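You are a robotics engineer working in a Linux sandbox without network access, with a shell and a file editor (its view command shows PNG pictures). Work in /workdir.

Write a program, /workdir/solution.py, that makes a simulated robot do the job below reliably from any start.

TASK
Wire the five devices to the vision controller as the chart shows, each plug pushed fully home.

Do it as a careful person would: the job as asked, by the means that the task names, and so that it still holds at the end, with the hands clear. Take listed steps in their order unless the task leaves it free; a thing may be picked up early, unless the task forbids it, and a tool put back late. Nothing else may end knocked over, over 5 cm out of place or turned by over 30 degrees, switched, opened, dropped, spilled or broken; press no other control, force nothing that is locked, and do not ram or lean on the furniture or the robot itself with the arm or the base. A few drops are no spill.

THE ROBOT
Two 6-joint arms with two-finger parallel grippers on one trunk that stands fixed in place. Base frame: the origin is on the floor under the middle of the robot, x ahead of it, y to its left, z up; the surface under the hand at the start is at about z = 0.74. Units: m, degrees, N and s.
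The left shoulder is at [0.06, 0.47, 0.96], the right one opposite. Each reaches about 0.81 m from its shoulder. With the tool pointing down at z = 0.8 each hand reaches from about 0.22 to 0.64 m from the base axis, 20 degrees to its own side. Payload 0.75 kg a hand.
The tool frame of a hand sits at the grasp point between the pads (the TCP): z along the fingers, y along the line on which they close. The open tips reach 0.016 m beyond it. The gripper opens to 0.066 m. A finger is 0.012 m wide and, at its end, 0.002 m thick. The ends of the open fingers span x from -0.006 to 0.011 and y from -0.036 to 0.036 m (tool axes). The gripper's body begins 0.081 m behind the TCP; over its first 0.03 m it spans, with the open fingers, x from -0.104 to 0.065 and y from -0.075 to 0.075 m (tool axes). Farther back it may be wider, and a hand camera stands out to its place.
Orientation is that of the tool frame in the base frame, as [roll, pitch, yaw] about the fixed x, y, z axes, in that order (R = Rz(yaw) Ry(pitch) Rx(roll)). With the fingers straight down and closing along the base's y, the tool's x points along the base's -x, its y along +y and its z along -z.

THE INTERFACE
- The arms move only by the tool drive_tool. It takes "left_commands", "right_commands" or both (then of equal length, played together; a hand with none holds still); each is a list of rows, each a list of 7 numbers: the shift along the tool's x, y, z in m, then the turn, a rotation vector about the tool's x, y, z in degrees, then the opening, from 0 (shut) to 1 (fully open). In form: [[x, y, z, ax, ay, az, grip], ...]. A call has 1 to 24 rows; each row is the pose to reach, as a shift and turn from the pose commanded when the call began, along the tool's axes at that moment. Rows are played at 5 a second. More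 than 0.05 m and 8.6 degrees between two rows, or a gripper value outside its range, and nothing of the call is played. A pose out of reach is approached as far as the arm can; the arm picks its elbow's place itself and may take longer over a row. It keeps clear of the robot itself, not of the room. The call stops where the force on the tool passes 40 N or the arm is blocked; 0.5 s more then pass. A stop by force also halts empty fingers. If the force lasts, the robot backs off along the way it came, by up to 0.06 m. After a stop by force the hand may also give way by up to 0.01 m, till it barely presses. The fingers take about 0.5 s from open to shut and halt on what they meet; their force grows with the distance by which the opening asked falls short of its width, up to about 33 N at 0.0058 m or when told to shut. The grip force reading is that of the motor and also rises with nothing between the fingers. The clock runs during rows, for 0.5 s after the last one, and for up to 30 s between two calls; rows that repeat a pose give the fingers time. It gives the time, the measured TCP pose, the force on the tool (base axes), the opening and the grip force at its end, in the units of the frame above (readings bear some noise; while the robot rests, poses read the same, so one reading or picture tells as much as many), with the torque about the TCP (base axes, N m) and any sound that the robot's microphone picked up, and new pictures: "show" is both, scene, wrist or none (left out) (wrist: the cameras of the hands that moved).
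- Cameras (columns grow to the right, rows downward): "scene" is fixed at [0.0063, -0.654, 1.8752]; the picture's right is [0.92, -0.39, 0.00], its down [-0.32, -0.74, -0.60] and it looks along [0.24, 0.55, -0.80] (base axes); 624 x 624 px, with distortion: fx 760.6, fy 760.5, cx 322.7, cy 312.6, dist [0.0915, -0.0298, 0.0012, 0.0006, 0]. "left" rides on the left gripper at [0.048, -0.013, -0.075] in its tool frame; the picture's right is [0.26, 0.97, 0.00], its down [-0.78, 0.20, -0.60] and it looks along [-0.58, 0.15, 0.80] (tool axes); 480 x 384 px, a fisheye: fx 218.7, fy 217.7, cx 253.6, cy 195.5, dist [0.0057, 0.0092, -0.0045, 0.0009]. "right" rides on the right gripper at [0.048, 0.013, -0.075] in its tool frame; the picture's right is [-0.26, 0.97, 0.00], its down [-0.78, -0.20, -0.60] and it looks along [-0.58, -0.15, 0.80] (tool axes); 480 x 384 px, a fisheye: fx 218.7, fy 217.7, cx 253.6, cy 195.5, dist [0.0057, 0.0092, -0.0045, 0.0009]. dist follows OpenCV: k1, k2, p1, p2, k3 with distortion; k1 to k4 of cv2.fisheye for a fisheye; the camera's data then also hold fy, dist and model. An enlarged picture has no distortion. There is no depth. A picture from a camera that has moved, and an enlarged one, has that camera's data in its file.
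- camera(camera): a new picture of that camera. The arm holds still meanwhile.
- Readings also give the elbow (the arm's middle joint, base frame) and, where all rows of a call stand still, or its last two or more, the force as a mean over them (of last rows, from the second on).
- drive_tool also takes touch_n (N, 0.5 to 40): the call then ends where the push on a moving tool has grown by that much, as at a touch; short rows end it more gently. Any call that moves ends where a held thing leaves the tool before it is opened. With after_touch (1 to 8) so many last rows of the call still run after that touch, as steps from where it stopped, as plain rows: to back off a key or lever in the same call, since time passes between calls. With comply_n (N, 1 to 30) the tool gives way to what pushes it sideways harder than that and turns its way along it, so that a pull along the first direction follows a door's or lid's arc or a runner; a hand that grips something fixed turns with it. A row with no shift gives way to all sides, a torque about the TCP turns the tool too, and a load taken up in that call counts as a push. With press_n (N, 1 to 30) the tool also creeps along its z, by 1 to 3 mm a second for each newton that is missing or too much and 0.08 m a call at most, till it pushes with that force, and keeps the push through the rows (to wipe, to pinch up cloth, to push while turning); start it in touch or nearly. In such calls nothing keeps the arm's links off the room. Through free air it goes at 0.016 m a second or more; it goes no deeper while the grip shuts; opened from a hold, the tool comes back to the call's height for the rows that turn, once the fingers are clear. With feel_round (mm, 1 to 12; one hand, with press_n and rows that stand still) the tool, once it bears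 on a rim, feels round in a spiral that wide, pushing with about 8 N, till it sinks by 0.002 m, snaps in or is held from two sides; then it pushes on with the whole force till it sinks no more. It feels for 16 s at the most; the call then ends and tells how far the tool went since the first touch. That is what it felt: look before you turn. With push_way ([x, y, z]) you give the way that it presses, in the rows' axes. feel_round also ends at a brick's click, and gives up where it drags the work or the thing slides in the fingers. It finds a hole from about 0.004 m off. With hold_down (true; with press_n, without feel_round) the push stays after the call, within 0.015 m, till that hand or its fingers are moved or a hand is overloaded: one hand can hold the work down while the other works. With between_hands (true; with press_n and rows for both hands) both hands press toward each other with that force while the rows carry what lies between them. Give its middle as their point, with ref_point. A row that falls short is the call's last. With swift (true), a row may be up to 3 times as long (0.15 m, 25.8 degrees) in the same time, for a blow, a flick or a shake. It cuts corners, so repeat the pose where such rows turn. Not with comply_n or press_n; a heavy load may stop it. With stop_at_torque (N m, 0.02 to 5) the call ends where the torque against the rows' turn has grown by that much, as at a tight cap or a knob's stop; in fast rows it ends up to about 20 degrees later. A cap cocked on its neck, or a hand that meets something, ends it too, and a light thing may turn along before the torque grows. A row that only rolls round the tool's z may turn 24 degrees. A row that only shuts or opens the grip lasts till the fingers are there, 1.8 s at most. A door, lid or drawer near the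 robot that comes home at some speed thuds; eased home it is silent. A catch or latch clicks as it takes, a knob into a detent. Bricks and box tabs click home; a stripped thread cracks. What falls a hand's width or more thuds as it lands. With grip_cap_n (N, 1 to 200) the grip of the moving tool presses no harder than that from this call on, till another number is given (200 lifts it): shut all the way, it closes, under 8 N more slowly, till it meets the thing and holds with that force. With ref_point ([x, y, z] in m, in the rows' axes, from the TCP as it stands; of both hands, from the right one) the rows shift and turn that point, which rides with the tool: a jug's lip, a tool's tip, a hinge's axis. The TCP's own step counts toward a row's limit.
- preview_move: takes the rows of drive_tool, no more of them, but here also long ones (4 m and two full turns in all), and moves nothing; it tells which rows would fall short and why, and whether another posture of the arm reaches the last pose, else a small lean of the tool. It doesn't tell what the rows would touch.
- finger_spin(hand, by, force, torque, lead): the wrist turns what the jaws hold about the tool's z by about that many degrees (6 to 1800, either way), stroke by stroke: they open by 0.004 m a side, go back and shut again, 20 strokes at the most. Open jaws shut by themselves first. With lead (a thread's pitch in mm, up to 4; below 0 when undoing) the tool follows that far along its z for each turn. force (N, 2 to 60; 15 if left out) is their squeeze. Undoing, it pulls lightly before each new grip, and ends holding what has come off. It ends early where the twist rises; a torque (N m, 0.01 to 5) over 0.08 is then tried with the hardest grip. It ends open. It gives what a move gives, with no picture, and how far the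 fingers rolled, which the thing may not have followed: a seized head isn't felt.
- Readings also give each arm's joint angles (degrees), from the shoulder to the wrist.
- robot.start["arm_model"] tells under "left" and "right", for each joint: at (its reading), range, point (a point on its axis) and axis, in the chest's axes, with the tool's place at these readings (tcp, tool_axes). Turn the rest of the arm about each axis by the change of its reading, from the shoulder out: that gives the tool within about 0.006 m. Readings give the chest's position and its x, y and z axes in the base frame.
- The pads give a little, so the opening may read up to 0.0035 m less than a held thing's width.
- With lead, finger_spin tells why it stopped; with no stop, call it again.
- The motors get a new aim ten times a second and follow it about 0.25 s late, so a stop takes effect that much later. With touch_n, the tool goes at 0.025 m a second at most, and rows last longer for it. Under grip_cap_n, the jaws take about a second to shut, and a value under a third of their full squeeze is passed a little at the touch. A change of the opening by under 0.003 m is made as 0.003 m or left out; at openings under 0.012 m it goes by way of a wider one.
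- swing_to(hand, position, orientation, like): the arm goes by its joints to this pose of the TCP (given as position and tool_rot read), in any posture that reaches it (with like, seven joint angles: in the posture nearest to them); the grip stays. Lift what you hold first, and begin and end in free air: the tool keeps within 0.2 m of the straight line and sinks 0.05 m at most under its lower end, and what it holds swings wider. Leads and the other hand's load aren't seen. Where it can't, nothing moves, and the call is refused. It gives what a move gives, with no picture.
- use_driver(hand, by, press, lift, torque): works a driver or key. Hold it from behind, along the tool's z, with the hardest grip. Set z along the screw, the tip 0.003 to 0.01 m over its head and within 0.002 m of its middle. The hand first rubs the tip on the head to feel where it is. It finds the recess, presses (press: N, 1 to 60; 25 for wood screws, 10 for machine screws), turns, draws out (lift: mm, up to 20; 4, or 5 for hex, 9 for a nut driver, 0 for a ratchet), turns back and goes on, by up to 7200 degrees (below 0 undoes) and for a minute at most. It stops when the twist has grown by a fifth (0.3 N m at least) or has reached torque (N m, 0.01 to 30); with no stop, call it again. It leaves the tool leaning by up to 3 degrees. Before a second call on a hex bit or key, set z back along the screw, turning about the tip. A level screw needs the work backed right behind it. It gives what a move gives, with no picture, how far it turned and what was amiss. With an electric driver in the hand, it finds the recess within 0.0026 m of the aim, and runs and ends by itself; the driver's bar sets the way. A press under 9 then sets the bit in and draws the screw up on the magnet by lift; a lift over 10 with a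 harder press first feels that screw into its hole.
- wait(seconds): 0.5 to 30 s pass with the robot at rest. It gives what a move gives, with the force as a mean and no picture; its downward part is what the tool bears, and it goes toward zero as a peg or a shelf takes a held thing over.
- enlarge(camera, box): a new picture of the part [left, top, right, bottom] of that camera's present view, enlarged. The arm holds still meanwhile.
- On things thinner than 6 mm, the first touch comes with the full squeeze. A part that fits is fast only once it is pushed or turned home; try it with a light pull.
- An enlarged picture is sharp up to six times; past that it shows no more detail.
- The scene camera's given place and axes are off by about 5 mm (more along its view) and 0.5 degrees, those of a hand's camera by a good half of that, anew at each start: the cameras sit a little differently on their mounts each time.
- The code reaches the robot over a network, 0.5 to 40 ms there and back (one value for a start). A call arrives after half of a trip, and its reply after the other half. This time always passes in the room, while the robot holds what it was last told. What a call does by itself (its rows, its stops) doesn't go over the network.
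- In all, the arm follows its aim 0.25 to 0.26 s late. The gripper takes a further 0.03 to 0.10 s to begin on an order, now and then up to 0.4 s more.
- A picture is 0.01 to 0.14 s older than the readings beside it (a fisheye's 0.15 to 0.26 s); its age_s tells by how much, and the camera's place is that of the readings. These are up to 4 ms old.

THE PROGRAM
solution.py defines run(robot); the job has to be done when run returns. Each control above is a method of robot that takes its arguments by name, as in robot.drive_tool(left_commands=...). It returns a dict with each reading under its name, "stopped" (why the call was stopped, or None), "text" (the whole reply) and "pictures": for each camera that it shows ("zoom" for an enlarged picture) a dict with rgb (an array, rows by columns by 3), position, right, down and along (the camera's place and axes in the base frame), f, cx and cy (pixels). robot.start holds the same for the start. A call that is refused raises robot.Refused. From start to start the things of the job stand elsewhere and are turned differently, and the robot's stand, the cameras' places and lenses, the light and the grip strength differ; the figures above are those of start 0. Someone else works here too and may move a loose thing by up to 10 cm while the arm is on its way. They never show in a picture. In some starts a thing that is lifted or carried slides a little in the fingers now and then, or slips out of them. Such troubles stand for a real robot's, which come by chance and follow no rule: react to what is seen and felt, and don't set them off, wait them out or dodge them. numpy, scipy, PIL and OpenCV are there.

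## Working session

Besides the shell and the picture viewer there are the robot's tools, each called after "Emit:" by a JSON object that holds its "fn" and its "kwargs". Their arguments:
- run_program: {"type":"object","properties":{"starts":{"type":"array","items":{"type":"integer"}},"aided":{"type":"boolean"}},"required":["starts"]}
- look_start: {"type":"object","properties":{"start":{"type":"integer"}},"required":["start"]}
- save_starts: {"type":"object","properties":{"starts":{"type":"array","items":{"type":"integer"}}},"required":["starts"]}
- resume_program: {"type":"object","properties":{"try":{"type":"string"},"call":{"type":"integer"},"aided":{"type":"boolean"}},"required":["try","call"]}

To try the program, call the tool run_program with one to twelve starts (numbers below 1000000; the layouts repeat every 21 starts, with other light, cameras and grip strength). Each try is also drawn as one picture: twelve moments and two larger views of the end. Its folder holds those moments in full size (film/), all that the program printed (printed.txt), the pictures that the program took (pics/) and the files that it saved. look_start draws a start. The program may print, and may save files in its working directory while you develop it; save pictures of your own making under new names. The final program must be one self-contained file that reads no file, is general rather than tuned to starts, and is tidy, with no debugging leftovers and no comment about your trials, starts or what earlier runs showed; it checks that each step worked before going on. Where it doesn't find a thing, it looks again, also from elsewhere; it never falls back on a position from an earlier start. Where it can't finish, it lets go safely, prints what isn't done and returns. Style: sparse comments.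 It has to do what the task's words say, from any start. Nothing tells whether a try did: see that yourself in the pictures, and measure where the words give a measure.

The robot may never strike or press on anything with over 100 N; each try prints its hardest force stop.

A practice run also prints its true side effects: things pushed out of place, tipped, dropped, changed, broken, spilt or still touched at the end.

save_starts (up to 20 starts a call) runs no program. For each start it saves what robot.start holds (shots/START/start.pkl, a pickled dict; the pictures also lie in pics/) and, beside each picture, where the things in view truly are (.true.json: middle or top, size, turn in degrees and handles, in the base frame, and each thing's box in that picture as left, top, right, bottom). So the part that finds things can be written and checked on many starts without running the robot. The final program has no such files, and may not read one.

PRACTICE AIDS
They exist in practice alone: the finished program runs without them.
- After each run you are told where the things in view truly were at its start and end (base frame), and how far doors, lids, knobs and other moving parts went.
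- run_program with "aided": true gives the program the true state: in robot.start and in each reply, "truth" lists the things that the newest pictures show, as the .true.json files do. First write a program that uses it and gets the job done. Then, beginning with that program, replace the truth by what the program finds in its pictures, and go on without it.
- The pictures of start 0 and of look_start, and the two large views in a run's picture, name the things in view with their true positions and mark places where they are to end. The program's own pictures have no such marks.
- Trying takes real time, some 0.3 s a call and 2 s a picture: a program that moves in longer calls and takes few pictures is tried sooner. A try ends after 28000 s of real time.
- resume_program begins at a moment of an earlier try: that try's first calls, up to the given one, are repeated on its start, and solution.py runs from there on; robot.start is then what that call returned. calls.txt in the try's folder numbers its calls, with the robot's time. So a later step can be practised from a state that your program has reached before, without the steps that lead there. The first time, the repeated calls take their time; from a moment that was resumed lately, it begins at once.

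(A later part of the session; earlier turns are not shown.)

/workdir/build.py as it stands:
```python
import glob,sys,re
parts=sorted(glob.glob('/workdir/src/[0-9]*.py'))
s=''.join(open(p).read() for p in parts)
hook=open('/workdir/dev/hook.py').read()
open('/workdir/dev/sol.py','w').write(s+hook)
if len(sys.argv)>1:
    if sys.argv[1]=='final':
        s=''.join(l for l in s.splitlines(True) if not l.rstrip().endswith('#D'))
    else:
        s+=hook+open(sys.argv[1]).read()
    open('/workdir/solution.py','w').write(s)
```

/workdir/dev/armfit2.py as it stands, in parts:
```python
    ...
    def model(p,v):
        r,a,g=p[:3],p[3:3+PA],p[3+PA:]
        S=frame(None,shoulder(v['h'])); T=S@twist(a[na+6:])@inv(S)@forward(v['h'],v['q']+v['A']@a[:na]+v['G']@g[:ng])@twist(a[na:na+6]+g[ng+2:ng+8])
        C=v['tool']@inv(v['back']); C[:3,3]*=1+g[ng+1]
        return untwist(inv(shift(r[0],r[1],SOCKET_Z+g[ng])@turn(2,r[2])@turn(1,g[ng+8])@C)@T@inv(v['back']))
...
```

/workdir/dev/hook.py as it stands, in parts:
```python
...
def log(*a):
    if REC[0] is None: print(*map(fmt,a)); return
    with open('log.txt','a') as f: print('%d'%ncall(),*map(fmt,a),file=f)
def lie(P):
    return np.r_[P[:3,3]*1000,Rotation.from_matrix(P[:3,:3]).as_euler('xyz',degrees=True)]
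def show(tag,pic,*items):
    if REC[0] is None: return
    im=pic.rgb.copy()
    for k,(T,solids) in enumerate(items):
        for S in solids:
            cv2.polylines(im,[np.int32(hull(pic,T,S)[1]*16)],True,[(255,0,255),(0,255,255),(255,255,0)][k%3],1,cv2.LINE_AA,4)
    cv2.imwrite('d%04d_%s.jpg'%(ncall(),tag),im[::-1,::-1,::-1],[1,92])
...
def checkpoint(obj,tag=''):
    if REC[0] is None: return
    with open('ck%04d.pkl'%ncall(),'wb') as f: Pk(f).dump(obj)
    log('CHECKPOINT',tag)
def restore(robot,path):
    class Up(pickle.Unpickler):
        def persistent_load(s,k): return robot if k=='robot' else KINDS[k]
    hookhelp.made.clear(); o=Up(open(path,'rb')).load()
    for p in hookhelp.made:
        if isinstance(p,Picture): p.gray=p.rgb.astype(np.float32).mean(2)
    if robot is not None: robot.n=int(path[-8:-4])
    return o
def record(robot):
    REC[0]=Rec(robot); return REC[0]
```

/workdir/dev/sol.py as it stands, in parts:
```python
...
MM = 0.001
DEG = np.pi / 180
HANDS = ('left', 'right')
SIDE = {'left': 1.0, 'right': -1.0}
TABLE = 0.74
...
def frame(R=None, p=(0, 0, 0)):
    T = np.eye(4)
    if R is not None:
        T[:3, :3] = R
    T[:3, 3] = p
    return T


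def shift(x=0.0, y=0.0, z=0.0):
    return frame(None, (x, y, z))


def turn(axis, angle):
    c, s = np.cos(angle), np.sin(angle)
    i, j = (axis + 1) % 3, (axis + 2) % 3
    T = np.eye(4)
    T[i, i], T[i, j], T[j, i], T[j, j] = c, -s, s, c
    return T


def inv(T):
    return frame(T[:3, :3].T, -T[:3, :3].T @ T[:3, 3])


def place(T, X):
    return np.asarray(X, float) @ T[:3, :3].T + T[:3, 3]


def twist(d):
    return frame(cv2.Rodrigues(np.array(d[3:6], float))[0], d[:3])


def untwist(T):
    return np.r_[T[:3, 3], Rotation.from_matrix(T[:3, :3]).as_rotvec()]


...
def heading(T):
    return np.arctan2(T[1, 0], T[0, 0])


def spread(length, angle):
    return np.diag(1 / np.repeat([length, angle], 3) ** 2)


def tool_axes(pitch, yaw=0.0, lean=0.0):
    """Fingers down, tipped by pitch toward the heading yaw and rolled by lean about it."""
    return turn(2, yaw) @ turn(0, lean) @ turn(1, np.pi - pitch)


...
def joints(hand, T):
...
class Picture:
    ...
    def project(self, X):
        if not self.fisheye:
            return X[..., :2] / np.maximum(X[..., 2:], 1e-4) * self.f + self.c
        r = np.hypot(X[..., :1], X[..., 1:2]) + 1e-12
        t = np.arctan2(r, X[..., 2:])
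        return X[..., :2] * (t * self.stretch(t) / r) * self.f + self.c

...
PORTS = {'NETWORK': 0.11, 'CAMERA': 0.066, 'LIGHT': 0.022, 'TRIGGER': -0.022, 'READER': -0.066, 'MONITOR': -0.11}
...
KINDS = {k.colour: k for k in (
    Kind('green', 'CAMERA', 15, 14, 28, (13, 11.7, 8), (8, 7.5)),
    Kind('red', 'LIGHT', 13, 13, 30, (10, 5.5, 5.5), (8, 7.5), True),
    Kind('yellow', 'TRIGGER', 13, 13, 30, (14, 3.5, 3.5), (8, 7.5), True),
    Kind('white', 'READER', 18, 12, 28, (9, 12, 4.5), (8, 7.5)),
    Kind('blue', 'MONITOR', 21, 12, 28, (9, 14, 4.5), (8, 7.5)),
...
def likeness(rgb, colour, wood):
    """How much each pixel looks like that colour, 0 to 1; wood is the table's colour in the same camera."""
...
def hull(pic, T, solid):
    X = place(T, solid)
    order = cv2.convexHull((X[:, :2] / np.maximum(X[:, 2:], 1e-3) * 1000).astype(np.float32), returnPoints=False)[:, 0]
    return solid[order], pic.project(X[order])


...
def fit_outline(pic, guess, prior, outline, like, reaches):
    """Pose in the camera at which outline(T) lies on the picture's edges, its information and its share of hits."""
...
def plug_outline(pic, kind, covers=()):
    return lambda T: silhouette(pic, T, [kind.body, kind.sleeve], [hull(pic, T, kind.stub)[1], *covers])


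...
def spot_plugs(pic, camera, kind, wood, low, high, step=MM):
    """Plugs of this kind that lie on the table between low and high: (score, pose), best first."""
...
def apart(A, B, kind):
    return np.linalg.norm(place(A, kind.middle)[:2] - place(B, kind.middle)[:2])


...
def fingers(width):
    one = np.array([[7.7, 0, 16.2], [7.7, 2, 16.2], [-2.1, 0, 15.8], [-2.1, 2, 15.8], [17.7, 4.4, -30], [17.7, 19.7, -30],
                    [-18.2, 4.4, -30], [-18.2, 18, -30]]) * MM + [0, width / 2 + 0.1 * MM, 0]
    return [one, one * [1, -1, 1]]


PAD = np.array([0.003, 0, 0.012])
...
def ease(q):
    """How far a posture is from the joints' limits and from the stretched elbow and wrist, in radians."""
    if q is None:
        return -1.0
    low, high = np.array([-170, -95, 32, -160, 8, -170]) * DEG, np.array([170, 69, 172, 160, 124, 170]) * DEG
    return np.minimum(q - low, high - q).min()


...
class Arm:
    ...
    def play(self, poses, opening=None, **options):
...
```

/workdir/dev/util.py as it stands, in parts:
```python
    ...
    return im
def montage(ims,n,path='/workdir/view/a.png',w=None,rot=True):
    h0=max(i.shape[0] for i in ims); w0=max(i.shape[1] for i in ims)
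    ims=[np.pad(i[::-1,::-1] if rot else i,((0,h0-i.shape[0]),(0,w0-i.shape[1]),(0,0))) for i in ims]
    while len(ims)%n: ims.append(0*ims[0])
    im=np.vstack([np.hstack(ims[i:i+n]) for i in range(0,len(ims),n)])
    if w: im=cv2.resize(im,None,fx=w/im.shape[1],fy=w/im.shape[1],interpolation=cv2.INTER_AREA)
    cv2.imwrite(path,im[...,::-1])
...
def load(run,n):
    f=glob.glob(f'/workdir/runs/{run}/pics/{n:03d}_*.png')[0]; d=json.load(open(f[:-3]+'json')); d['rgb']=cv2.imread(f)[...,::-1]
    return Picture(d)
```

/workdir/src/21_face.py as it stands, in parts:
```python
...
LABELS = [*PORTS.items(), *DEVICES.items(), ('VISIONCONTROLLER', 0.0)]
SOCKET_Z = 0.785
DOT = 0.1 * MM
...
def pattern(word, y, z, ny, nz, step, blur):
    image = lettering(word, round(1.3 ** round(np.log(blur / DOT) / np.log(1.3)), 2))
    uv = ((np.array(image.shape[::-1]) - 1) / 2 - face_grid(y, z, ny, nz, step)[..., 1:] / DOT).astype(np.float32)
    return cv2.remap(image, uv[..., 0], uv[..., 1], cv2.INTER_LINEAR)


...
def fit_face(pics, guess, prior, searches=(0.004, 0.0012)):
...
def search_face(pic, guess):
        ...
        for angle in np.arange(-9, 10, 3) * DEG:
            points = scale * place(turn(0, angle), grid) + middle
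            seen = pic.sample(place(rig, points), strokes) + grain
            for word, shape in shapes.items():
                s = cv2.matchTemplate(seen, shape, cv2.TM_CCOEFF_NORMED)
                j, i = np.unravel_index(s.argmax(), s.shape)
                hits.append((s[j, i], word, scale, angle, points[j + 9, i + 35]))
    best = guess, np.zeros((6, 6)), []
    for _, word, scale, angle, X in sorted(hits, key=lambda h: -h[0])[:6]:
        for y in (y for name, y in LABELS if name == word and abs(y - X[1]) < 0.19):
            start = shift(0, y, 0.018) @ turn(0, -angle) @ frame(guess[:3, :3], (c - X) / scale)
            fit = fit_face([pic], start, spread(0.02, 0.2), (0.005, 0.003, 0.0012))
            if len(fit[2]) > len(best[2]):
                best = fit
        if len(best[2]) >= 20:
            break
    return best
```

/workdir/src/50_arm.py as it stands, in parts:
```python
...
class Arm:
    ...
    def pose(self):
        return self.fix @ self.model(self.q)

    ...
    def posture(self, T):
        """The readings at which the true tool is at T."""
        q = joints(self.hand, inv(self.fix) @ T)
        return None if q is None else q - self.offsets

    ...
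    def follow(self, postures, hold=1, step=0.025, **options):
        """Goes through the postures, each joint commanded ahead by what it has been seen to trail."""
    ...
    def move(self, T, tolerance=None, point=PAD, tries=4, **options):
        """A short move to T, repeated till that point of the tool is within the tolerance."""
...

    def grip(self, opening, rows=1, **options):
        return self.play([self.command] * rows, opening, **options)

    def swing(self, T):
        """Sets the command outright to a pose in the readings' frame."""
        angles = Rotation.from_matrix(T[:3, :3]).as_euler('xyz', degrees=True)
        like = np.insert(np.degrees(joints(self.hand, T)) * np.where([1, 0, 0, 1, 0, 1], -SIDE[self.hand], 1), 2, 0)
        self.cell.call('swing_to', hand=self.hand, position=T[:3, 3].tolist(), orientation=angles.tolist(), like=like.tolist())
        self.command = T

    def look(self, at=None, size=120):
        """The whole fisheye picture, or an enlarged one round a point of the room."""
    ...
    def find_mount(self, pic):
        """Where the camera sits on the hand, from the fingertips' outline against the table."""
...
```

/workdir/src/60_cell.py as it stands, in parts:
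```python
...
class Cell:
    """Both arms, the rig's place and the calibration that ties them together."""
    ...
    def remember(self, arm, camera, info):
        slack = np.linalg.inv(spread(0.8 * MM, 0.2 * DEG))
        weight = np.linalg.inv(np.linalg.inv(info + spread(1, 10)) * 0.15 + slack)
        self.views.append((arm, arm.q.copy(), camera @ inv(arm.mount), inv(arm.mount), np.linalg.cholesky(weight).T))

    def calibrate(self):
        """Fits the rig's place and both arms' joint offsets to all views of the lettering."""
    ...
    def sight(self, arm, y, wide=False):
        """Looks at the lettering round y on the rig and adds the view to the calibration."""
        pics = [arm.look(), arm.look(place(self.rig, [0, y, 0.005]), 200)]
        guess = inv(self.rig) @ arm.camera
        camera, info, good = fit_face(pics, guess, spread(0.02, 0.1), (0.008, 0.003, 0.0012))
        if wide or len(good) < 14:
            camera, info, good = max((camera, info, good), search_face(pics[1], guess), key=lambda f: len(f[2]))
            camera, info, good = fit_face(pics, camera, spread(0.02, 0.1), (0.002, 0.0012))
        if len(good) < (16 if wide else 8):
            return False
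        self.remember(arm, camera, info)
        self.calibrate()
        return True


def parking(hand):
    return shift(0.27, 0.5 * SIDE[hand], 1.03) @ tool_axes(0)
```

```bash
cd /workdir; cat > dev/rec.py <<'EOF'
import pickle,numpy as np
class Rec:
    def __init__(s,robot):
        s.r=robot; s.start=robot.start; s.Refused=robot.Refused; s.log=[]; s.n=0
    def __getattr__(s,name):
        f=getattr(s.r,name)
        def g(**kw):
            r=f(**kw); s.n+=1
            s.log.append((s.n,name,kw,{k:v for k,v in r.items() if k!='pictures'},list(r.get('pictures') or {})))
            return r
        return g
    def save(s): pickle.dump(s.log,open('log.pkl','wb'))
EOF
cat >> dev/util.py <<'EOF'
def rundir(run): return sorted(glob.glob(f'/workdir/runs/{run}*'))[0]
def calls(run): return {l[0]:l for l in pickle.load(open(rundir(run)+'/log.pkl','rb'))}
def picture(run,call):
    d=rundir(run); F=[f for f in sorted(glob.glob(d+'/pics/*.png'),key=lambda f:int(os.path.basename(f).split('_')[0]))]
    ns=[n for n,l in calls(run).items() for _ in l[4]]; f=F[len(F)-len(ns):][ns.index(call)]
    j=json.load(open(f[:-3]+'json')); j['rgb']=cv2.imread(f)[...,::-1]; return Picture(j)
EOF
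cat > dev/v.py <<'EOF'
# montage of debug pictures: v.py run ncols pattern...
import sys,glob,cv2,numpy as np,os
d=sorted(glob.glob(f'/workdir/runs/{sys.argv[1]}*'))[0]; n=int(sys.argv[2]); F=[]
for p in sys.argv[3:]:
    if '-' in p and p[0].isdigit():
        a,b=map(int,p.split('-')); F+=[f for f in sorted(glob.glob(d+'/d*.jpg')) if a<=int(os.path.basename(f)[1:5])<=b]
    else: F+=sorted(glob.glob(d+'/d%04d_*.jpg'%int(p) if p.isdigit() else d+'/d*_'+p+'*.jpg'))
ims=[]
for f in F[:40]:
    im=cv2.imread(f); im=np.pad(im,((0,max(0,480-im.shape[0])),(0,max(0,480-im.shape[1])),(0,0))); im=cv2.resize(im,(480,480))
    cv2.putText(im,os.path.basename(f)[1:-4],(4,470),0,0.8,(0,0,0),4); cv2.putText(im,os.path.basename(f)[1:-4],(4,470),0,0.8,(255,255,255),1); ims.append(im)
while len(ims)%n: ims.append(0*ims[0])
im=np.vstack([np.hstack(ims[i:i+n]) for i in range(0,len(ims),n)]); s=min(1,1600/im.shape[1])
cv2.imwrite('/workdir/view/a.png',cv2.resize(im,None,fx=s,fy=s,interpolation=cv2.INTER_AREA))
EOF
python3 - <<'EOF'
s=open('/workdir/src/60_cell.py').read()
s=s.replace('''        if len(good) < (16 if wide else 8):
            return False
        self.remember(arm, camera, info)
        self.calibrate()
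        return True
''','''        log('sight', arm.hand, y, len(good), inv(guess) @ camera)  #D
        if len(good) < (16 if wide else 8):
            return False
        self.remember(arm, camera, info)
        self.calibrate()
        return True

    def set_up(self, arm):
        s = SIDE[arm.hand]
        for x, y, z in ((0.38, 0.06, 0.9), (0.4, -0.02, 0.89), (0.38, 0.12, 0.89), (0.42, 0.04, 0.87)):
            arm.move(shift(x, y * s, z) @ tool_axes(55 * DEG, -15 * DEG * s), hold=2)
            if self.sight(arm, np.clip(-self.rig[1, 3], -0.06, 0.06), wide=True):
                break
        else:
            return False
        for y, aside, pitch, yaw in ((0.066, 0.0, 30, 0), (0.11, -0.05, 25, 35), (0.19, 0.08, 20, -40), (0.3, 0.0, 20, 0)):
            T = self.rig @ shift(-0.09, (y + aside) * s, 0.055) @ tool_axes(pitch * DEG, yaw * DEG * s)
            if ease(arm.posture(T)) > 0:
                arm.move(T, hold=2)
                self.sight(arm, min((v for _, v in LABELS), key=lambda v: abs(v - y * s)))
        log('rig', lie(self.rig), arm.offsets / DEG, self.calibrate())  #D
        return True
''')
open('/workdir/src/60_cell.py','w').write(s)
s=open('/workdir/src/21_face.py').read()
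s=s.replace('SOCKET_Z = 0.785','SOCKET_Z = 0.787').replace("key=lambda h: -h[0])[:6]","key=lambda h: -h[0])[:10]")
open('/workdir/src/21_face.py','w').write(s)
s=open('/workdir/src/50_arm.py').read()
s=s.replace('''    def grip(self''','''    def glide(self, T, step=0.01, **options):
        """A straight move to T."""
        start = self.pose
        d = untwist(inv(start) @ T)
        n = int(max(np.linalg.norm(d[:3]) / 0.025, np.linalg.norm(d[3:]) / (6 * DEG))) + 1
        path = [self.posture(start @ twist(d * (i + 1) / n)) for i in range(n)]
        return all(q is not None for q in path) and self.follow(path, step=step, **options)

    def grip(self''')
open('/workdir/src/50_arm.py','w').write(s)
EOF
cat > src/70_plugging.py <<'EOF'


# ---------------------------------------------------------------- picking plugs up

def grasp(kind, pitch, lean=0.0, back=0.016):
    """The tool's pose in the frame of a plug that lies on the table."""
    T = shift(-back) @ tool_axes(pitch, 0, lean) @ frame(None, -PAD)
    lowest = place(T, np.concatenate(fingers(kind.width)))[:, 2].min()
    return shift(z=max(0, 0.5 * MM - kind.height / 2 - lowest)) @ T


def fit_lying(arm, pic, kind, P, sideways, reaches):
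    """A closer look at a plug on the table: its pose and the share of its outline that was seen."""
    prior = np.diag(1 / np.array([sideways, sideways, 3 * MM, 1.5 * DEG, 2 * DEG, 10 * DEG]) ** 2)
    covers = [hull(pic, inv(arm.mount), f)[1] for f in fingers(arm.width)]
    T, _, share = fit_outline(pic, inv(arm.camera) @ P, prior, plug_outline(pic, kind, covers),
                              lambda v: likeness(v, kind.colour, arm.wood), reaches)
    show('lying', pic, (T, [kind.body, kind.sleeve, kind.pin]), (inv(arm.mount), fingers(arm.width)))  #D
    log('lying', kind.colour, lie(arm.camera @ T), share)  #D
    return arm.camera @ T, share


def level(P):
    return frame(None, P[:3, 3]) @ turn(2, heading(P))
EOF
cat > dev/e2.py <<'EOF'


def run(robot):
    robot=record(robot); c=Cell(robot)
    try:
        for h in HANDS:
            a=c.arms[h]; a.find_mount(c.lenses[h])
            a.move(shift(0.36,0.33*SIDE[h],0.98)@tool_axes(-15*DEG)); a.find_mount(a.look(place(a.pose,[0,0,0]),200))
            a.swing(parking(h))
        a=c.arms['left']; c.set_up(a)
        found={k:[] for k in KINDS}
        for x in (0.43,0.29):
            a.move(shift(x,0.12,0.95)@tool_axes(-15*DEG))
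            pic=a.look(); show('whole',pic)
            for y in (0.17,0.0):
                pic=a.look([x-0.02,y,TABLE],200); it=[]
                for k in KINDS.values():
                    for s,P in spot_plugs(pic,a.camera,k,a.wood,(0.175,-0.25),(0.52,0.4)):
                        log(k.colour,s,lie(P@frame(None,k.middle))); found[k.colour].append((s,P)); it.append((inv(a.camera)@P,[k.body]))
                show('survey',pic,*it)
        checkpoint((c,found))
        k=KINDS['yellow']; P=max(found['yellow'],key=lambda f:f[1][0,3])[1]; G=grasp(k,30*DEG)
        a.move(shift(z=0.09)@P@G,opening=k.width+0.012)
        a.move(shift(z=0.045)@P@G)
        pic=a.look(place(P,k.middle),160); m=place(P,k.middle)
        F=spot_plugs(pic,a.camera,k,a.wood,m-0.06,m+0.06); log([(s,lie(T)) for s,T in F])
        P=min(F,key=lambda f:apart(f[1],P,k))[1]
        P,sh=fit_lying(a,pic,k,P,0.005,(16,8,5,3,3))
        for z in (0.018,0.008,0.0):
            T=shift(z=z)@level(P)@G
            a.glide(T); log('err',lie(a.pose)-lie(T),a.force)
            a.move(T,0.001); log('err',lie(a.pose)-lie(T),a.force)
            P,sh=fit_lying(a,a.look(place(P,k.middle),110),k,P,0.003,(16,8,5,3,3))
        checkpoint((c,P))
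        a.grip(0,rows=3); log('grip',a.width*1000,robot.log[-1][3]['left_gripper_force'],a.force)
        P,sh=fit_lying(a,a.look(place(P,k.middle),110),k,P,0.003,(16,8,5,3,3)); log('inhand',lie(inv(a.pose@inv(G))@P))
        held=inv(a.pose)@P
        a.glide(shift(z=0.05)@a.pose); log('lift',a.width*1000,a.force)
        P,sh=fit_lying(a,a.look(place(a.pose@held,k.middle),110),k,a.pose@held,0.003,(16,8,5,3,3)); log('inhand',lie(inv(a.pose@inv(G))@P))
        show('whole',a.look())
        checkpoint((c,inv(a.pose)@P))
    finally:
        robot.save()
EOF
python3 build.py dev/e2.py
```

```text
(no output)
```

Emit:
{"fn": "run_program", "kwargs": {"starts": [0]}}

```text
start 0: the program ran to its end; ended at 91 s after 58 calls; force stops 0; side effects: barrier lead b is still touched; picture: runs/010_start0/film.png
truly, at the start (base frame, m): green lead middle [0.24, -0.104, 0.743]; green plug middle [0.185, 0.074, 0.747], turned 11.0 degrees; green plug middle [0.229, 0.07, 0.747], turned 11.0 degrees; red lead middle [0.327, -0.289, 0.743]; red plug middle [0.373, -0.124, 0.746], turned -23.0 degrees; red plug middle [0.407, -0.151, 0.746], turned -23.0 degrees; yellow lead middle [0.264, 0.194, 0.743]; yellow plug middle [0.291, 0.037, 0.746], turned -170.0 degrees; yellow plug middle [0.33, 0.057, 0.746], turned -170.0 degrees; white lead middle [0.38, 0.204, 0.743]; white plug middle [0.381, 0.065, 0.746], turned -143.0 degrees; white plug middle [0.407, 0.1, 0.746], turned -143.0 degrees; blue lead middle [0.353, 0.351, 0.743]; blue plug middle [0.305, 0.197, 0.746], turned 170.0 degrees; blue plug middle [0.348, 0.201, 0.746], turned 170.0 degrees
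truly, at the end (base frame, m): green lead middle [0.24, -0.104, 0.743]; green plug middle [0.185, 0.074, 0.747], turned 11.0 degrees; green plug middle [0.229, 0.07, 0.747], turned 11.0 degrees; red lead middle [0.327, -0.289, 0.743]; red plug middle [0.373, -0.124, 0.746], turned -23.0 degrees; red plug middle [0.407, -0.151, 0.746], turned -23.0 degrees; yellow lead middle [0.266, 0.193, 0.754]; yellow plug middle [0.291, 0.037, 0.747], turned -170.0 degrees; yellow plug middle [0.334, 0.057, 0.797], turned -170.0 degrees; white lead middle [0.38, 0.204, 0.743]; white plug middle [0.381, 0.065, 0.746], turned -143.0 degrees; white plug middle [0.407, 0.1, 0.746], turned -143.0 degrees; blue lead middle [0.353, 0.351, 0.743]; wiring chart middle [0.771, 0.071, 0.903], turned -92.0 degrees
```

```bash
cd /workdir; cat runs/010_start0/log.txt; python3 dev/v.py 010 4 0-100
```

```text
10 sight left -0 49 [-56.4 -8.2 2.5 -0.3 -2.1 -0.4]
13 sight left 0.066 29 [0.5 1.0 1.1 -0.5 0.1 -0.3]
16 sight left 0.11 35 [-0.2 0.6 -0.0 0.1 0.1 0.2]
20 sight left 0.188 24 [-1.4 -1.5 1.2 -1.0 0.4 0.4]
23 sight left 0.28 11 [-1.1 -0.7 1.8 -0.8 0.1 -0.1]
23 rig [522.8 53.0 787.0 0.0 0.0 -0.2] [-0.0 -0.3 -0.1 1.8 -1.4 -0.0] [1.2 1.1 1.7 4.0 3.2]
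26 yellow 0.943 [300.0 41.0 746.5 0.0 0.0 -80.0]
26 yellow 0.933 [340.0 61.0 746.5 0.0 0.0 -80.0]
26 white 0.939 [419.0 102.0 746.0 0.0 0.0 -50.0]
26 white 0.901 [391.0 67.0 746.0 0.0 0.0 -50.0]
26 blue 0.851 [315.0 200.0 746.0 0.0 0.0 -100.0]
26 blue 0.838 [359.0 205.0 746.0 0.0 0.0 -100.0]
27 green 0.948 [239.0 69.0 747.0 0.0 0.0 100.0]
27 green 0.902 [195.0 73.0 747.0 0.0 0.0 100.0]
27 red 0.914 [417.0 -156.0 746.5 0.0 0.0 70.0]
27 red 0.896 [382.0 -127.0 746.5 0.0 0.0 70.0]
27 yellow 0.952 [300.0 42.0 746.5 0.0 0.0 -80.0]
27 yellow 0.944 [340.0 61.0 746.5 0.0 0.0 -80.0]
27 white 0.927 [419.0 102.0 746.0 0.0 0.0 -50.0]
27 white 0.885 [391.0 67.0 746.0 0.0 0.0 -50.0]
30 green 0.959 [196.0 71.0 747.0 0.0 0.0 100.0]
30 green 0.943 [240.0 67.0 747.0 0.0 0.0 100.0]
30 yellow 0.927 [302.0 39.0 746.5 0.0 0.0 -80.0]
30 yellow 0.796 [340.0 66.0 746.5 0.0 0.0 -80.0]
30 white 0.962 [422.0 100.0 746.0 0.0 0.0 -50.0]
30 white 0.951 [395.0 64.0 746.0 0.0 0.0 -50.0]
30 white 0.461 [361.0 175.0 746.0 0.0 0.0 100.0]
30 blue 0.828 [360.0 203.0 746.0 0.0 0.0 -100.0]
30 blue 0.823 [316.0 198.0 746.0 0.0 0.0 -100.0]
31 green 0.96 [195.0 72.0 747.0 0.0 0.0 100.0]
31 green 0.959 [240.0 66.0 747.0 0.0 0.0 100.0]
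31 red 0.722 [379.0 -143.0 746.5 0.0 0.0 70.0]
31 yellow 0.929 [301.0 40.0 746.5 0.0 0.0 -80.0]
31 yellow 0.793 [340.0 66.0 746.5 0.0 0.0 -80.0]
31 white 0.88 [394.0 65.0 746.0 0.0 0.0 -50.0]
31 CHECKPOINT 
35 [(0.9430376291275024, array([343.6 ,  43.23, 746.5 ,   0.  ,   0.  , -80.  ])), (0.9419916272163391, array([303.6 ,  23.23, 746.5 ,   0.  ,   0.  , -80.  ]))]
35 lying yellow [342.8 47.3 749.5 -0.0 -0.9 -80.1] 1
36 err [2.6 -2.6 2.7 -0.3 0.4 0.1] [-2.9 3.1 2.7]
40 err [0.8 -1.4 0.9 -359.9 0.2 0.5] [0.2 -0.4 -3.2]
41 lying yellow [343.1 48.2 750.4 -0.0 -0.7 -80.0] 1
42 err [-0.9 0.6 -1.2 -0.5 -0.2 -1.0] [-2.3 -0.1 1.9]
46 err [-1.1 1.0 -0.4 -359.8 0.1 0.1] [0.2 -0.3 2.3]
47 lying yellow [343.0 48.0 750.3 0.0 -0.7 -80.0] 1
48 err [0.5 1.0 0.2 -0.0 -0.2 0.0] [-2.6 3.0 3.4]
52 err [1.0 -0.3 -0.0 -359.6 -0.1 0.7] [-4.3 6.4 7.0]
53 lying yellow [342.9 48.2 750.1 0.0 -0.7 -80.0] 1
53 CHECKPOINT 
54 grip 11.5 33.3 [-3.4 4.9 5.8]
55 lying yellow [346.0 49.1 750.9 0.0 -0.7 -79.7] 1
55 inhand [-0.1 -0.2 1.2 0.3 -0.7 -0.5]
56 lift 11.5 [1.0 -3.1 -4.4]
57 lying yellow [345.7 48.8 800.4 0.1 -1.0 -79.9] 1
57 inhand [0.2 -0.1 1.1 0.3 -0.9 -0.5]
58 CHECKPOINT 
```

View /workdir/view/a.png

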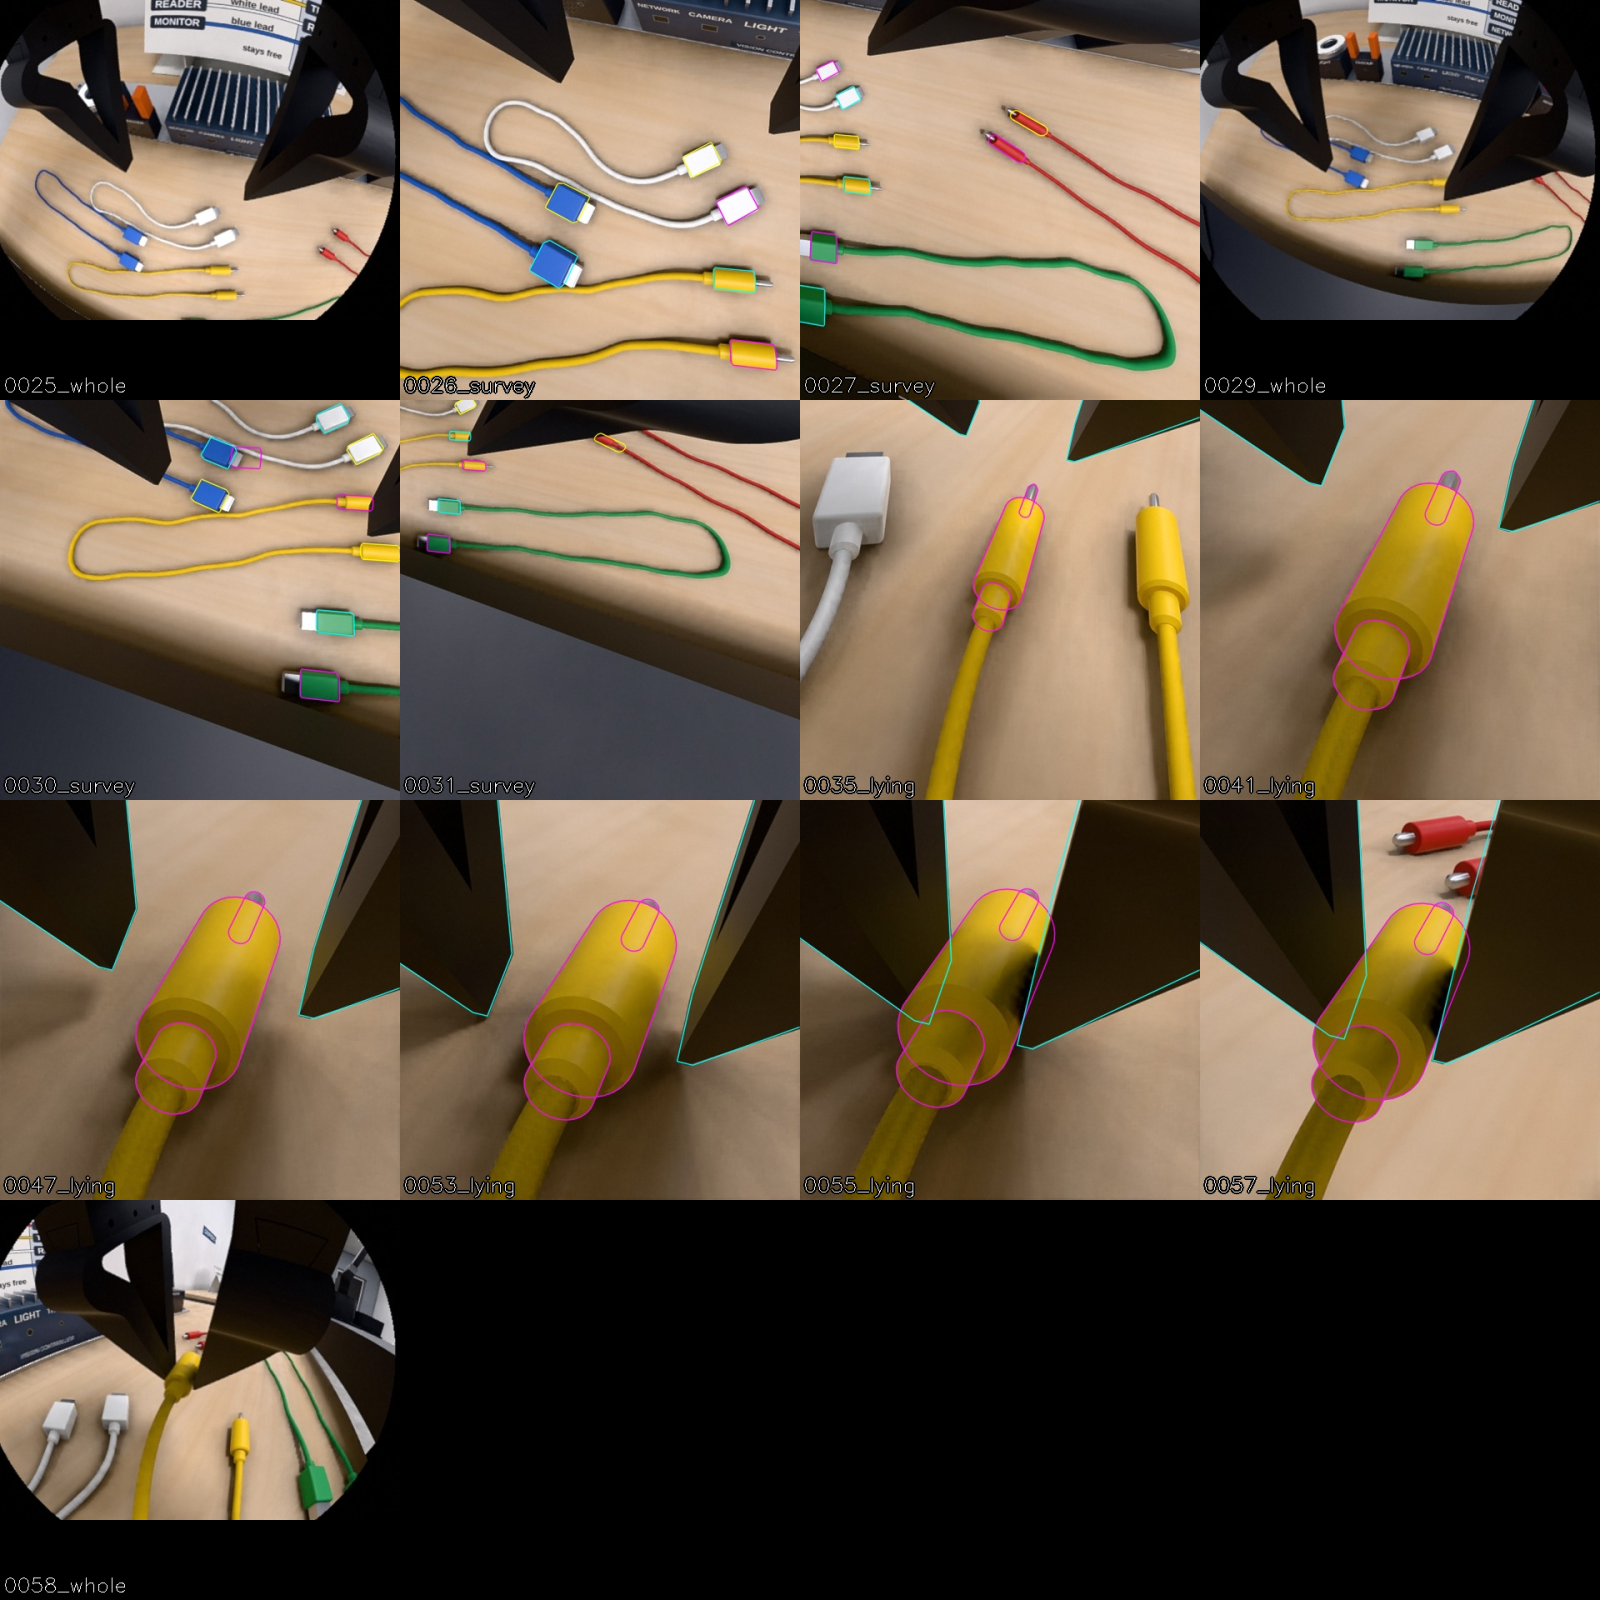

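```bash
cd /workdir; cat > dev/e3.py <<'EOF'


def refix(c,a,y,size=200,whole=True):
    pics=([a.look()] if whole else [])+[a.look(place(c.rig,[0,y,0.0]),size)]
    guess=inv(c.rig)@a.camera
    cam,info,good=fit_face(pics,guess,spread(0.004,0.7*DEG),(0.006,0.002,0.0012))
    log('face',len(good),inv(guess)@cam,np.sqrt(np.diag(np.linalg.inv(info+spread(0.004,0.7*DEG))))*U)
    for p in pics:
        im=p.rgb.copy()
        for uv in p.project(place(inv(cam),good[:,:3])): cv2.circle(im,tuple(np.int32(uv)),2,(0,255,0),-1)
        q=Picture.__new__(Picture); q.__dict__.update(p.__dict__,rgb=im); show('face%d'%p.fisheye,q,(inv(cam)@shift(0,y),[KINDS['yellow'].pin]))
    a.fix=c.rig@cam@inv(a.mount)@inv(a.model(a.q))
    return pics[-1]

def run(robot):
    robot=record(robot); c,held=restore(robot,'/workdir/runs/010_start0/ck0058.pkl')
    try:
        a=c.arms['left']; k=KINDS['yellow']; y=PORTS['TRIGGER']; S=c.rig@shift(0,y)
        at=lambda d,z=0:S@shift(-k.tip-d,0,z)@inv(held)
        state=lambda tag:log(tag,lie(inv(S)@a.pose@held@shift(k.tip)),'F',a.force,'dq',(joints('left',a.command)-a.q)/DEG,'w',a.width*1000,[v for kk,v in robot.log[-1][3].items() if 'sound' in kk])
        a.glide(shift(z=0.02)@a.pose); a.move(at(0.07,0.03)); 
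        for d,z in ((0.06,0.025),(0.03,0.008),(0.012,0),(0.003,0)):
            a.move(at(d,z),0.0007,point=place(held,[k.tip,0,0])); state('at')
            pic=refix(c,a,y); state('fixed')
            P,sh=fit_lying(a,pic,k,a.pose@held,0.003,(8,5,3,3)); log('held',inv(held)@inv(a.pose)@P)
        a.move(at(0.002),0.0005,point=place(held,[k.tip,0,0])); state('at')
        checkpoint((c,held))
        for i in range(16):
            T=frame(None,S[:3,0]*0.003)@a.command
            ok=a.play([T,T]); state('push %d %s'%(i,ok))
            if i%4==3: refix(c,a,y,120,False); state('fixed')
            if not ok or np.linalg.norm(a.force)>32: break
        print(robot.log[-1][3]['text'])
    finally:
        robot.save()
EOF
python3 build.py dev/e3.py
```

```text
(no output)
```

Emit:
{"fn": "resume_program", "kwargs": {"try": "010_start0", "call": 58}}

```text
start 0: the program ran to its end; ended at 138 s after 51 calls; force stops 0; side effects: barrier lead b is still touched; picture: runs/011_start0/film.png
truly, at the start (base frame, m): green lead middle [0.24, -0.104, 0.743]; green plug middle [0.185, 0.074, 0.747], turned 11.0 degrees; green plug middle [0.229, 0.07, 0.747], turned 11.0 degrees; red lead middle [0.327, -0.289, 0.743]; red plug middle [0.373, -0.124, 0.746], turned -23.0 degrees; red plug middle [0.407, -0.151, 0.746], turned -23.0 degrees; yellow lead middle [0.264, 0.194, 0.743]; yellow plug middle [0.291, 0.037, 0.746], turned -170.0 degrees; yellow plug middle [0.33, 0.057, 0.746], turned -170.0 degrees; white lead middle [0.38, 0.204, 0.743]; white plug middle [0.381, 0.065, 0.746], turned -143.0 degrees; white plug middle [0.407, 0.1, 0.746], turned -143.0 degrees; blue lead middle [0.353, 0.351, 0.743]; blue plug middle [0.305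, 0.197, 0.746], turned 170.0 degrees; blue plug middle [0.348, 0.201, 0.746], turned 170.0 degrees
truly, at the end (base frame, m): green lead middle [0.24, -0.104, 0.743]; green plug middle [0.185, 0.074, 0.747], turned 11.0 degrees; green plug middle [0.229, 0.07, 0.747], turned 11.0 degrees; red lead middle [0.327, -0.289, 0.743]; red plug middle [0.373, -0.124, 0.746], turned -23.0 degrees; red plug middle [0.407, -0.151, 0.746], turned -23.0 degrees; yellow lead middle [0.329, 0.061, 0.755]; yellow plug middle [0.307, -0.097, 0.747], turned -170.0 degrees; yellow plug middle [0.489, -0.006, 0.787], turned -92.0 degrees; white lead middle [0.38, 0.204, 0.743]; white plug middle [0.381, 0.065, 0.746], turned -143.0 degrees; white plug middle [0.407, 0.1, 0.746], turned -143.0 degrees; blue lead middle [0.353, 0.351, 0.743]; blue plug middle [0.305, 0.197, 0.746], turned 170.0 degrees; blue plug middle [0.348, 0.201, 0.746], turned 170.0 degrees; wiring chart middle [0.771, 0.071, 0.903], turned -92.0 degrees
3.53 times; it has an f, cx and cy of its own
```

```bash
cd /workdir; cat runs/011_start0/log.txt; python3 dev/v.py 011 4 face
```

```text
65 at [-60.5 -1.4 24.7 -0.2 0.1 -0.1] F [4.7 -8.0 -2.5] dq [0.1 -1.9 -0.2 0.5 -0.1 0.1] w 11.5 []
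67 face 5 [0.4 -0.7 -1.1 0.0 0.2 -0.0] [1.5 1.9 0.6 0.6 0.5 0.1]
67 fixed [-62.0 -0.8 24.3 -0.2 0.1 0.1] F [4.7 -8.0 -2.5] dq [0.1 -1.9 -0.3 0.3 -0.1 0.3] w 11.5 []
67 lying yellow [446.9 30.5 811.4 -0.2 -0.1 -0.2] 1
67 held [0.1 0.0 0.1 -0.0 -0.2 -0.0]
71 at [-30.4 -0.4 7.6 -0.2 -0.0 0.0] F [4.9 -8.6 -2.9] dq [-0.0 -1.8 -0.8 0.1 0.2 0.2] w 11.5 []
73 face 5 [-0.6 0.1 0.5 -0.0 0.1 0.0] [1.2 1.6 0.8 0.6 0.5 0.2]
73 fixed [-30.1 -0.8 7.2 -0.2 -0.1 0.1] F [4.9 -8.6 -2.9] dq [0.0 -1.8 -0.9 -0.0 0.3 0.4] w 11.5 []
73 lying yellow [478.9 30.5 794.2 -0.2 -0.2 0.1] 0.963
73 held [0.3 0.1 0.0 0.0 -0.1 0.1]
77 at [-11.9 -1.1 -0.3 -0.3 0.1 -0.1] F [5.4 -7.6 -3.8] dq [0.2 -2.3 -0.6 0.2 -0.0 0.0] w 11.5 []
79 face 8 [-0.1 -1.8 0.2 -0.2 0.3 0.4] [0.8 1.3 0.5 0.6 0.4 0.1]
79 fixed [-12.4 -0.7 -1.8 0.2 -0.0 0.1] F [5.4 -7.6 -3.8] dq [0.2 -2.3 -0.7 0.1 0.1 0.2] w 11.5 []
79 lying yellow [496.3 30.5 785.3 0.2 0.0 0.1] 1
79 held [-0.0 0.1 0.1 0.0 0.1 0.3]
83 at [-2.7 -1.4 1.4 -0.0 -0.1 -0.1] F [4.9 -7.3 -3.8] dq [0.1 -2.4 0.0 0.2 -0.3 -0.2] w 11.5 []
85 face 12 [-0.6 0.8 -0.6 -0.1 -0.2 -0.5] [0.2 0.8 0.1 0.4 0.1 0.1]
85 fixed [-2.9 -2.0 2.2 -0.6 -0.2 -0.1] F [4.9 -7.3 -3.8] dq [0.1 -2.4 -0.1 0.2 -0.2 -0.1] w 11.5 []
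85 lying yellow [505.6 29.2 789.3 -0.6 -0.2 0.0] 1
85 held [-0.2 0.1 0.2 -0.0 0.0 0.3]
89 at [-1.7 0.4 -0.3 0.0 0.1 -0.0] F [1.8 -2.1 -3.2] dq [-0.1 -2.4 0.0 0.2 -0.3 -0.2] w 11.5 []
89 CHECKPOINT 
90 push 0 True [-1.6 0.1 0.2 0.1 0.2 -0.2] F [0.1 -1.6 -3.2] dq [0.2 -2.1 -0.6 0.1 -0.2 -0.0] w 11.5 []
91 push 1 True [0.5 -2.2 4.8 -0.2 0.1 -0.2] F [-4.5 3.8 -1.2] dq [0.3 -1.6 -0.5 0.3 -0.4 -0.1] w 11.5 []
92 push 2 True [0.3 -3.8 6.2 -0.4 0.1 -0.4] F [-5.6 5.2 -1.5] dq [0.6 -1.2 -1.1 0.4 -0.2 0.0] w 11.5 []
93 push 3 True [0.8 -8.0 11.5 -0.7 0.1 -0.6] F [-10.5 9.5 -0.3] dq [1.0 -0.8 -0.8 0.7 -0.6 -0.1] w 11.5 []
94 face 7 [-0.1 0.8 0.2 0.4 0.0 0.2] [0.3 0.5 0.3 0.2 0.1 0.1]
94 fixed [0.5 -7.9 11.2 -0.7 0.5 -0.7] F [-10.5 9.5 -0.3] dq [1.0 -0.7 -1.0 0.6 -0.4 0.1] w 11.5 []
95 push 4 True [0.9 -9.2 11.5 -0.7 0.6 -0.8] F [-12.9 10.3 1.1] dq [1.3 -0.5 -1.3 0.8 -0.5 0.2] w 11.5 []
96 push 5 True [1.4 -12.6 11.1 -0.7 0.8 -1.0] F [-14.4 11.5 2.0] dq [1.6 -0.7 -0.8 1.0 -0.8 0.0] w 11.5 []
97 push 6 True [1.3 -14.5 10.6 -0.7 0.8 -1.2] F [-15.0 12.2 1.7] dq [1.9 -0.6 -1.2 0.9 -0.7 0.3] w 11.5 []
98 push 7 True [1.5 -17.0 9.8 -0.7 1.0 -1.3] F [-16.7 12.1 2.4] dq [2.3 -0.7 -1.0 1.1 -0.9 0.4] w 11.5 []
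99 face 6 [0.3 0.1 -0.0 0.1 -0.0 0.0] [0.6 0.8 0.6 0.4 0.3 0.1]
99 fixed [0.9 -16.5 9.6 -0.7 1.1 -1.3] F [-16.7 12.1 2.4] dq [2.3 -0.6 -1.2 1.0 -0.8 0.5] w 11.5 []
100 push 8 True [1.3 -18.6 9.0 -0.7 1.3 -1.5] F [-18.2 13.5 2.0] dq [2.5 -0.6 -1.2 1.2 -0.9 0.5] w 11.5 []
101 push 9 True [1.3 -20.9 8.4 -0.6 1.4 -1.7] F [-19.6 13.8 2.8] dq [2.9 -0.7 -1.2 1.2 -1.1 0.6] w 11.5 []
102 push 10 True [1.5 -23.9 7.5 -0.6 1.5 -2.0] F [-20.7 15.3 3.3] dq [3.2 -0.8 -1.1 1.3 -1.1 0.6] w 11.5 []
103 push 11 True [1.5 -26.0 6.7 -0.6 1.7 -2.1] F [-21.8 14.7 3.9] dq [3.5 -0.8 -1.2 1.4 -1.2 0.6] w 11.5 []
104 face 6 [0.0 0.5 -0.4 0.2 0.0 0.0] [0.5 0.8 0.5 0.3 0.2 0.1]
104 fixed [1.2 -25.7 6.6 -0.6 1.8 -2.2] F [-21.8 14.7 3.9] dq [3.5 -0.7 -1.3 1.4 -1.1 0.7] w 11.5 []
105 push 12 True [1.2 -27.8 6.1 -0.6 2.0 -2.2] F [-24.5 15.2 2.9] dq [3.8 -0.7 -1.4 1.5 -1.3 0.8] w 11.5 []
106 push 13 True [1.3 -30.9 5.0 -0.6 2.2 -2.6] F [-22.5 11.6 3.5] dq [4.1 -0.9 -1.2 1.7 -1.4 0.6] w 11.5 []
107 push 14 True [1.5 -33.2 4.3 -0.8 2.2 -2.7] F [-26.1 16.8 4.0] dq [4.4 -0.7 -1.6 1.6 -1.0 1.0] w 11.5 []
108 push 15 True [1.7 -35.2 3.8 -0.7 2.4 -2.7] F [-27.5 18.4 4.3] dq [4.7 -0.8 -1.4 1.7 -1.4 1.1] w 11.5 []
109 face 7 [0.5 0.2 -0.4 0.0 -0.2 -0.0] [1.0 1.5 0.9 0.6 0.5 0.1]
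109 fixed [1.0 -34.9 3.7 -0.8 2.4 -2.9] F [-27.5 18.4 4.3] dq [4.7 -0.7 -1.7 1.7 -1.2 1.3] w 11.5 []
```

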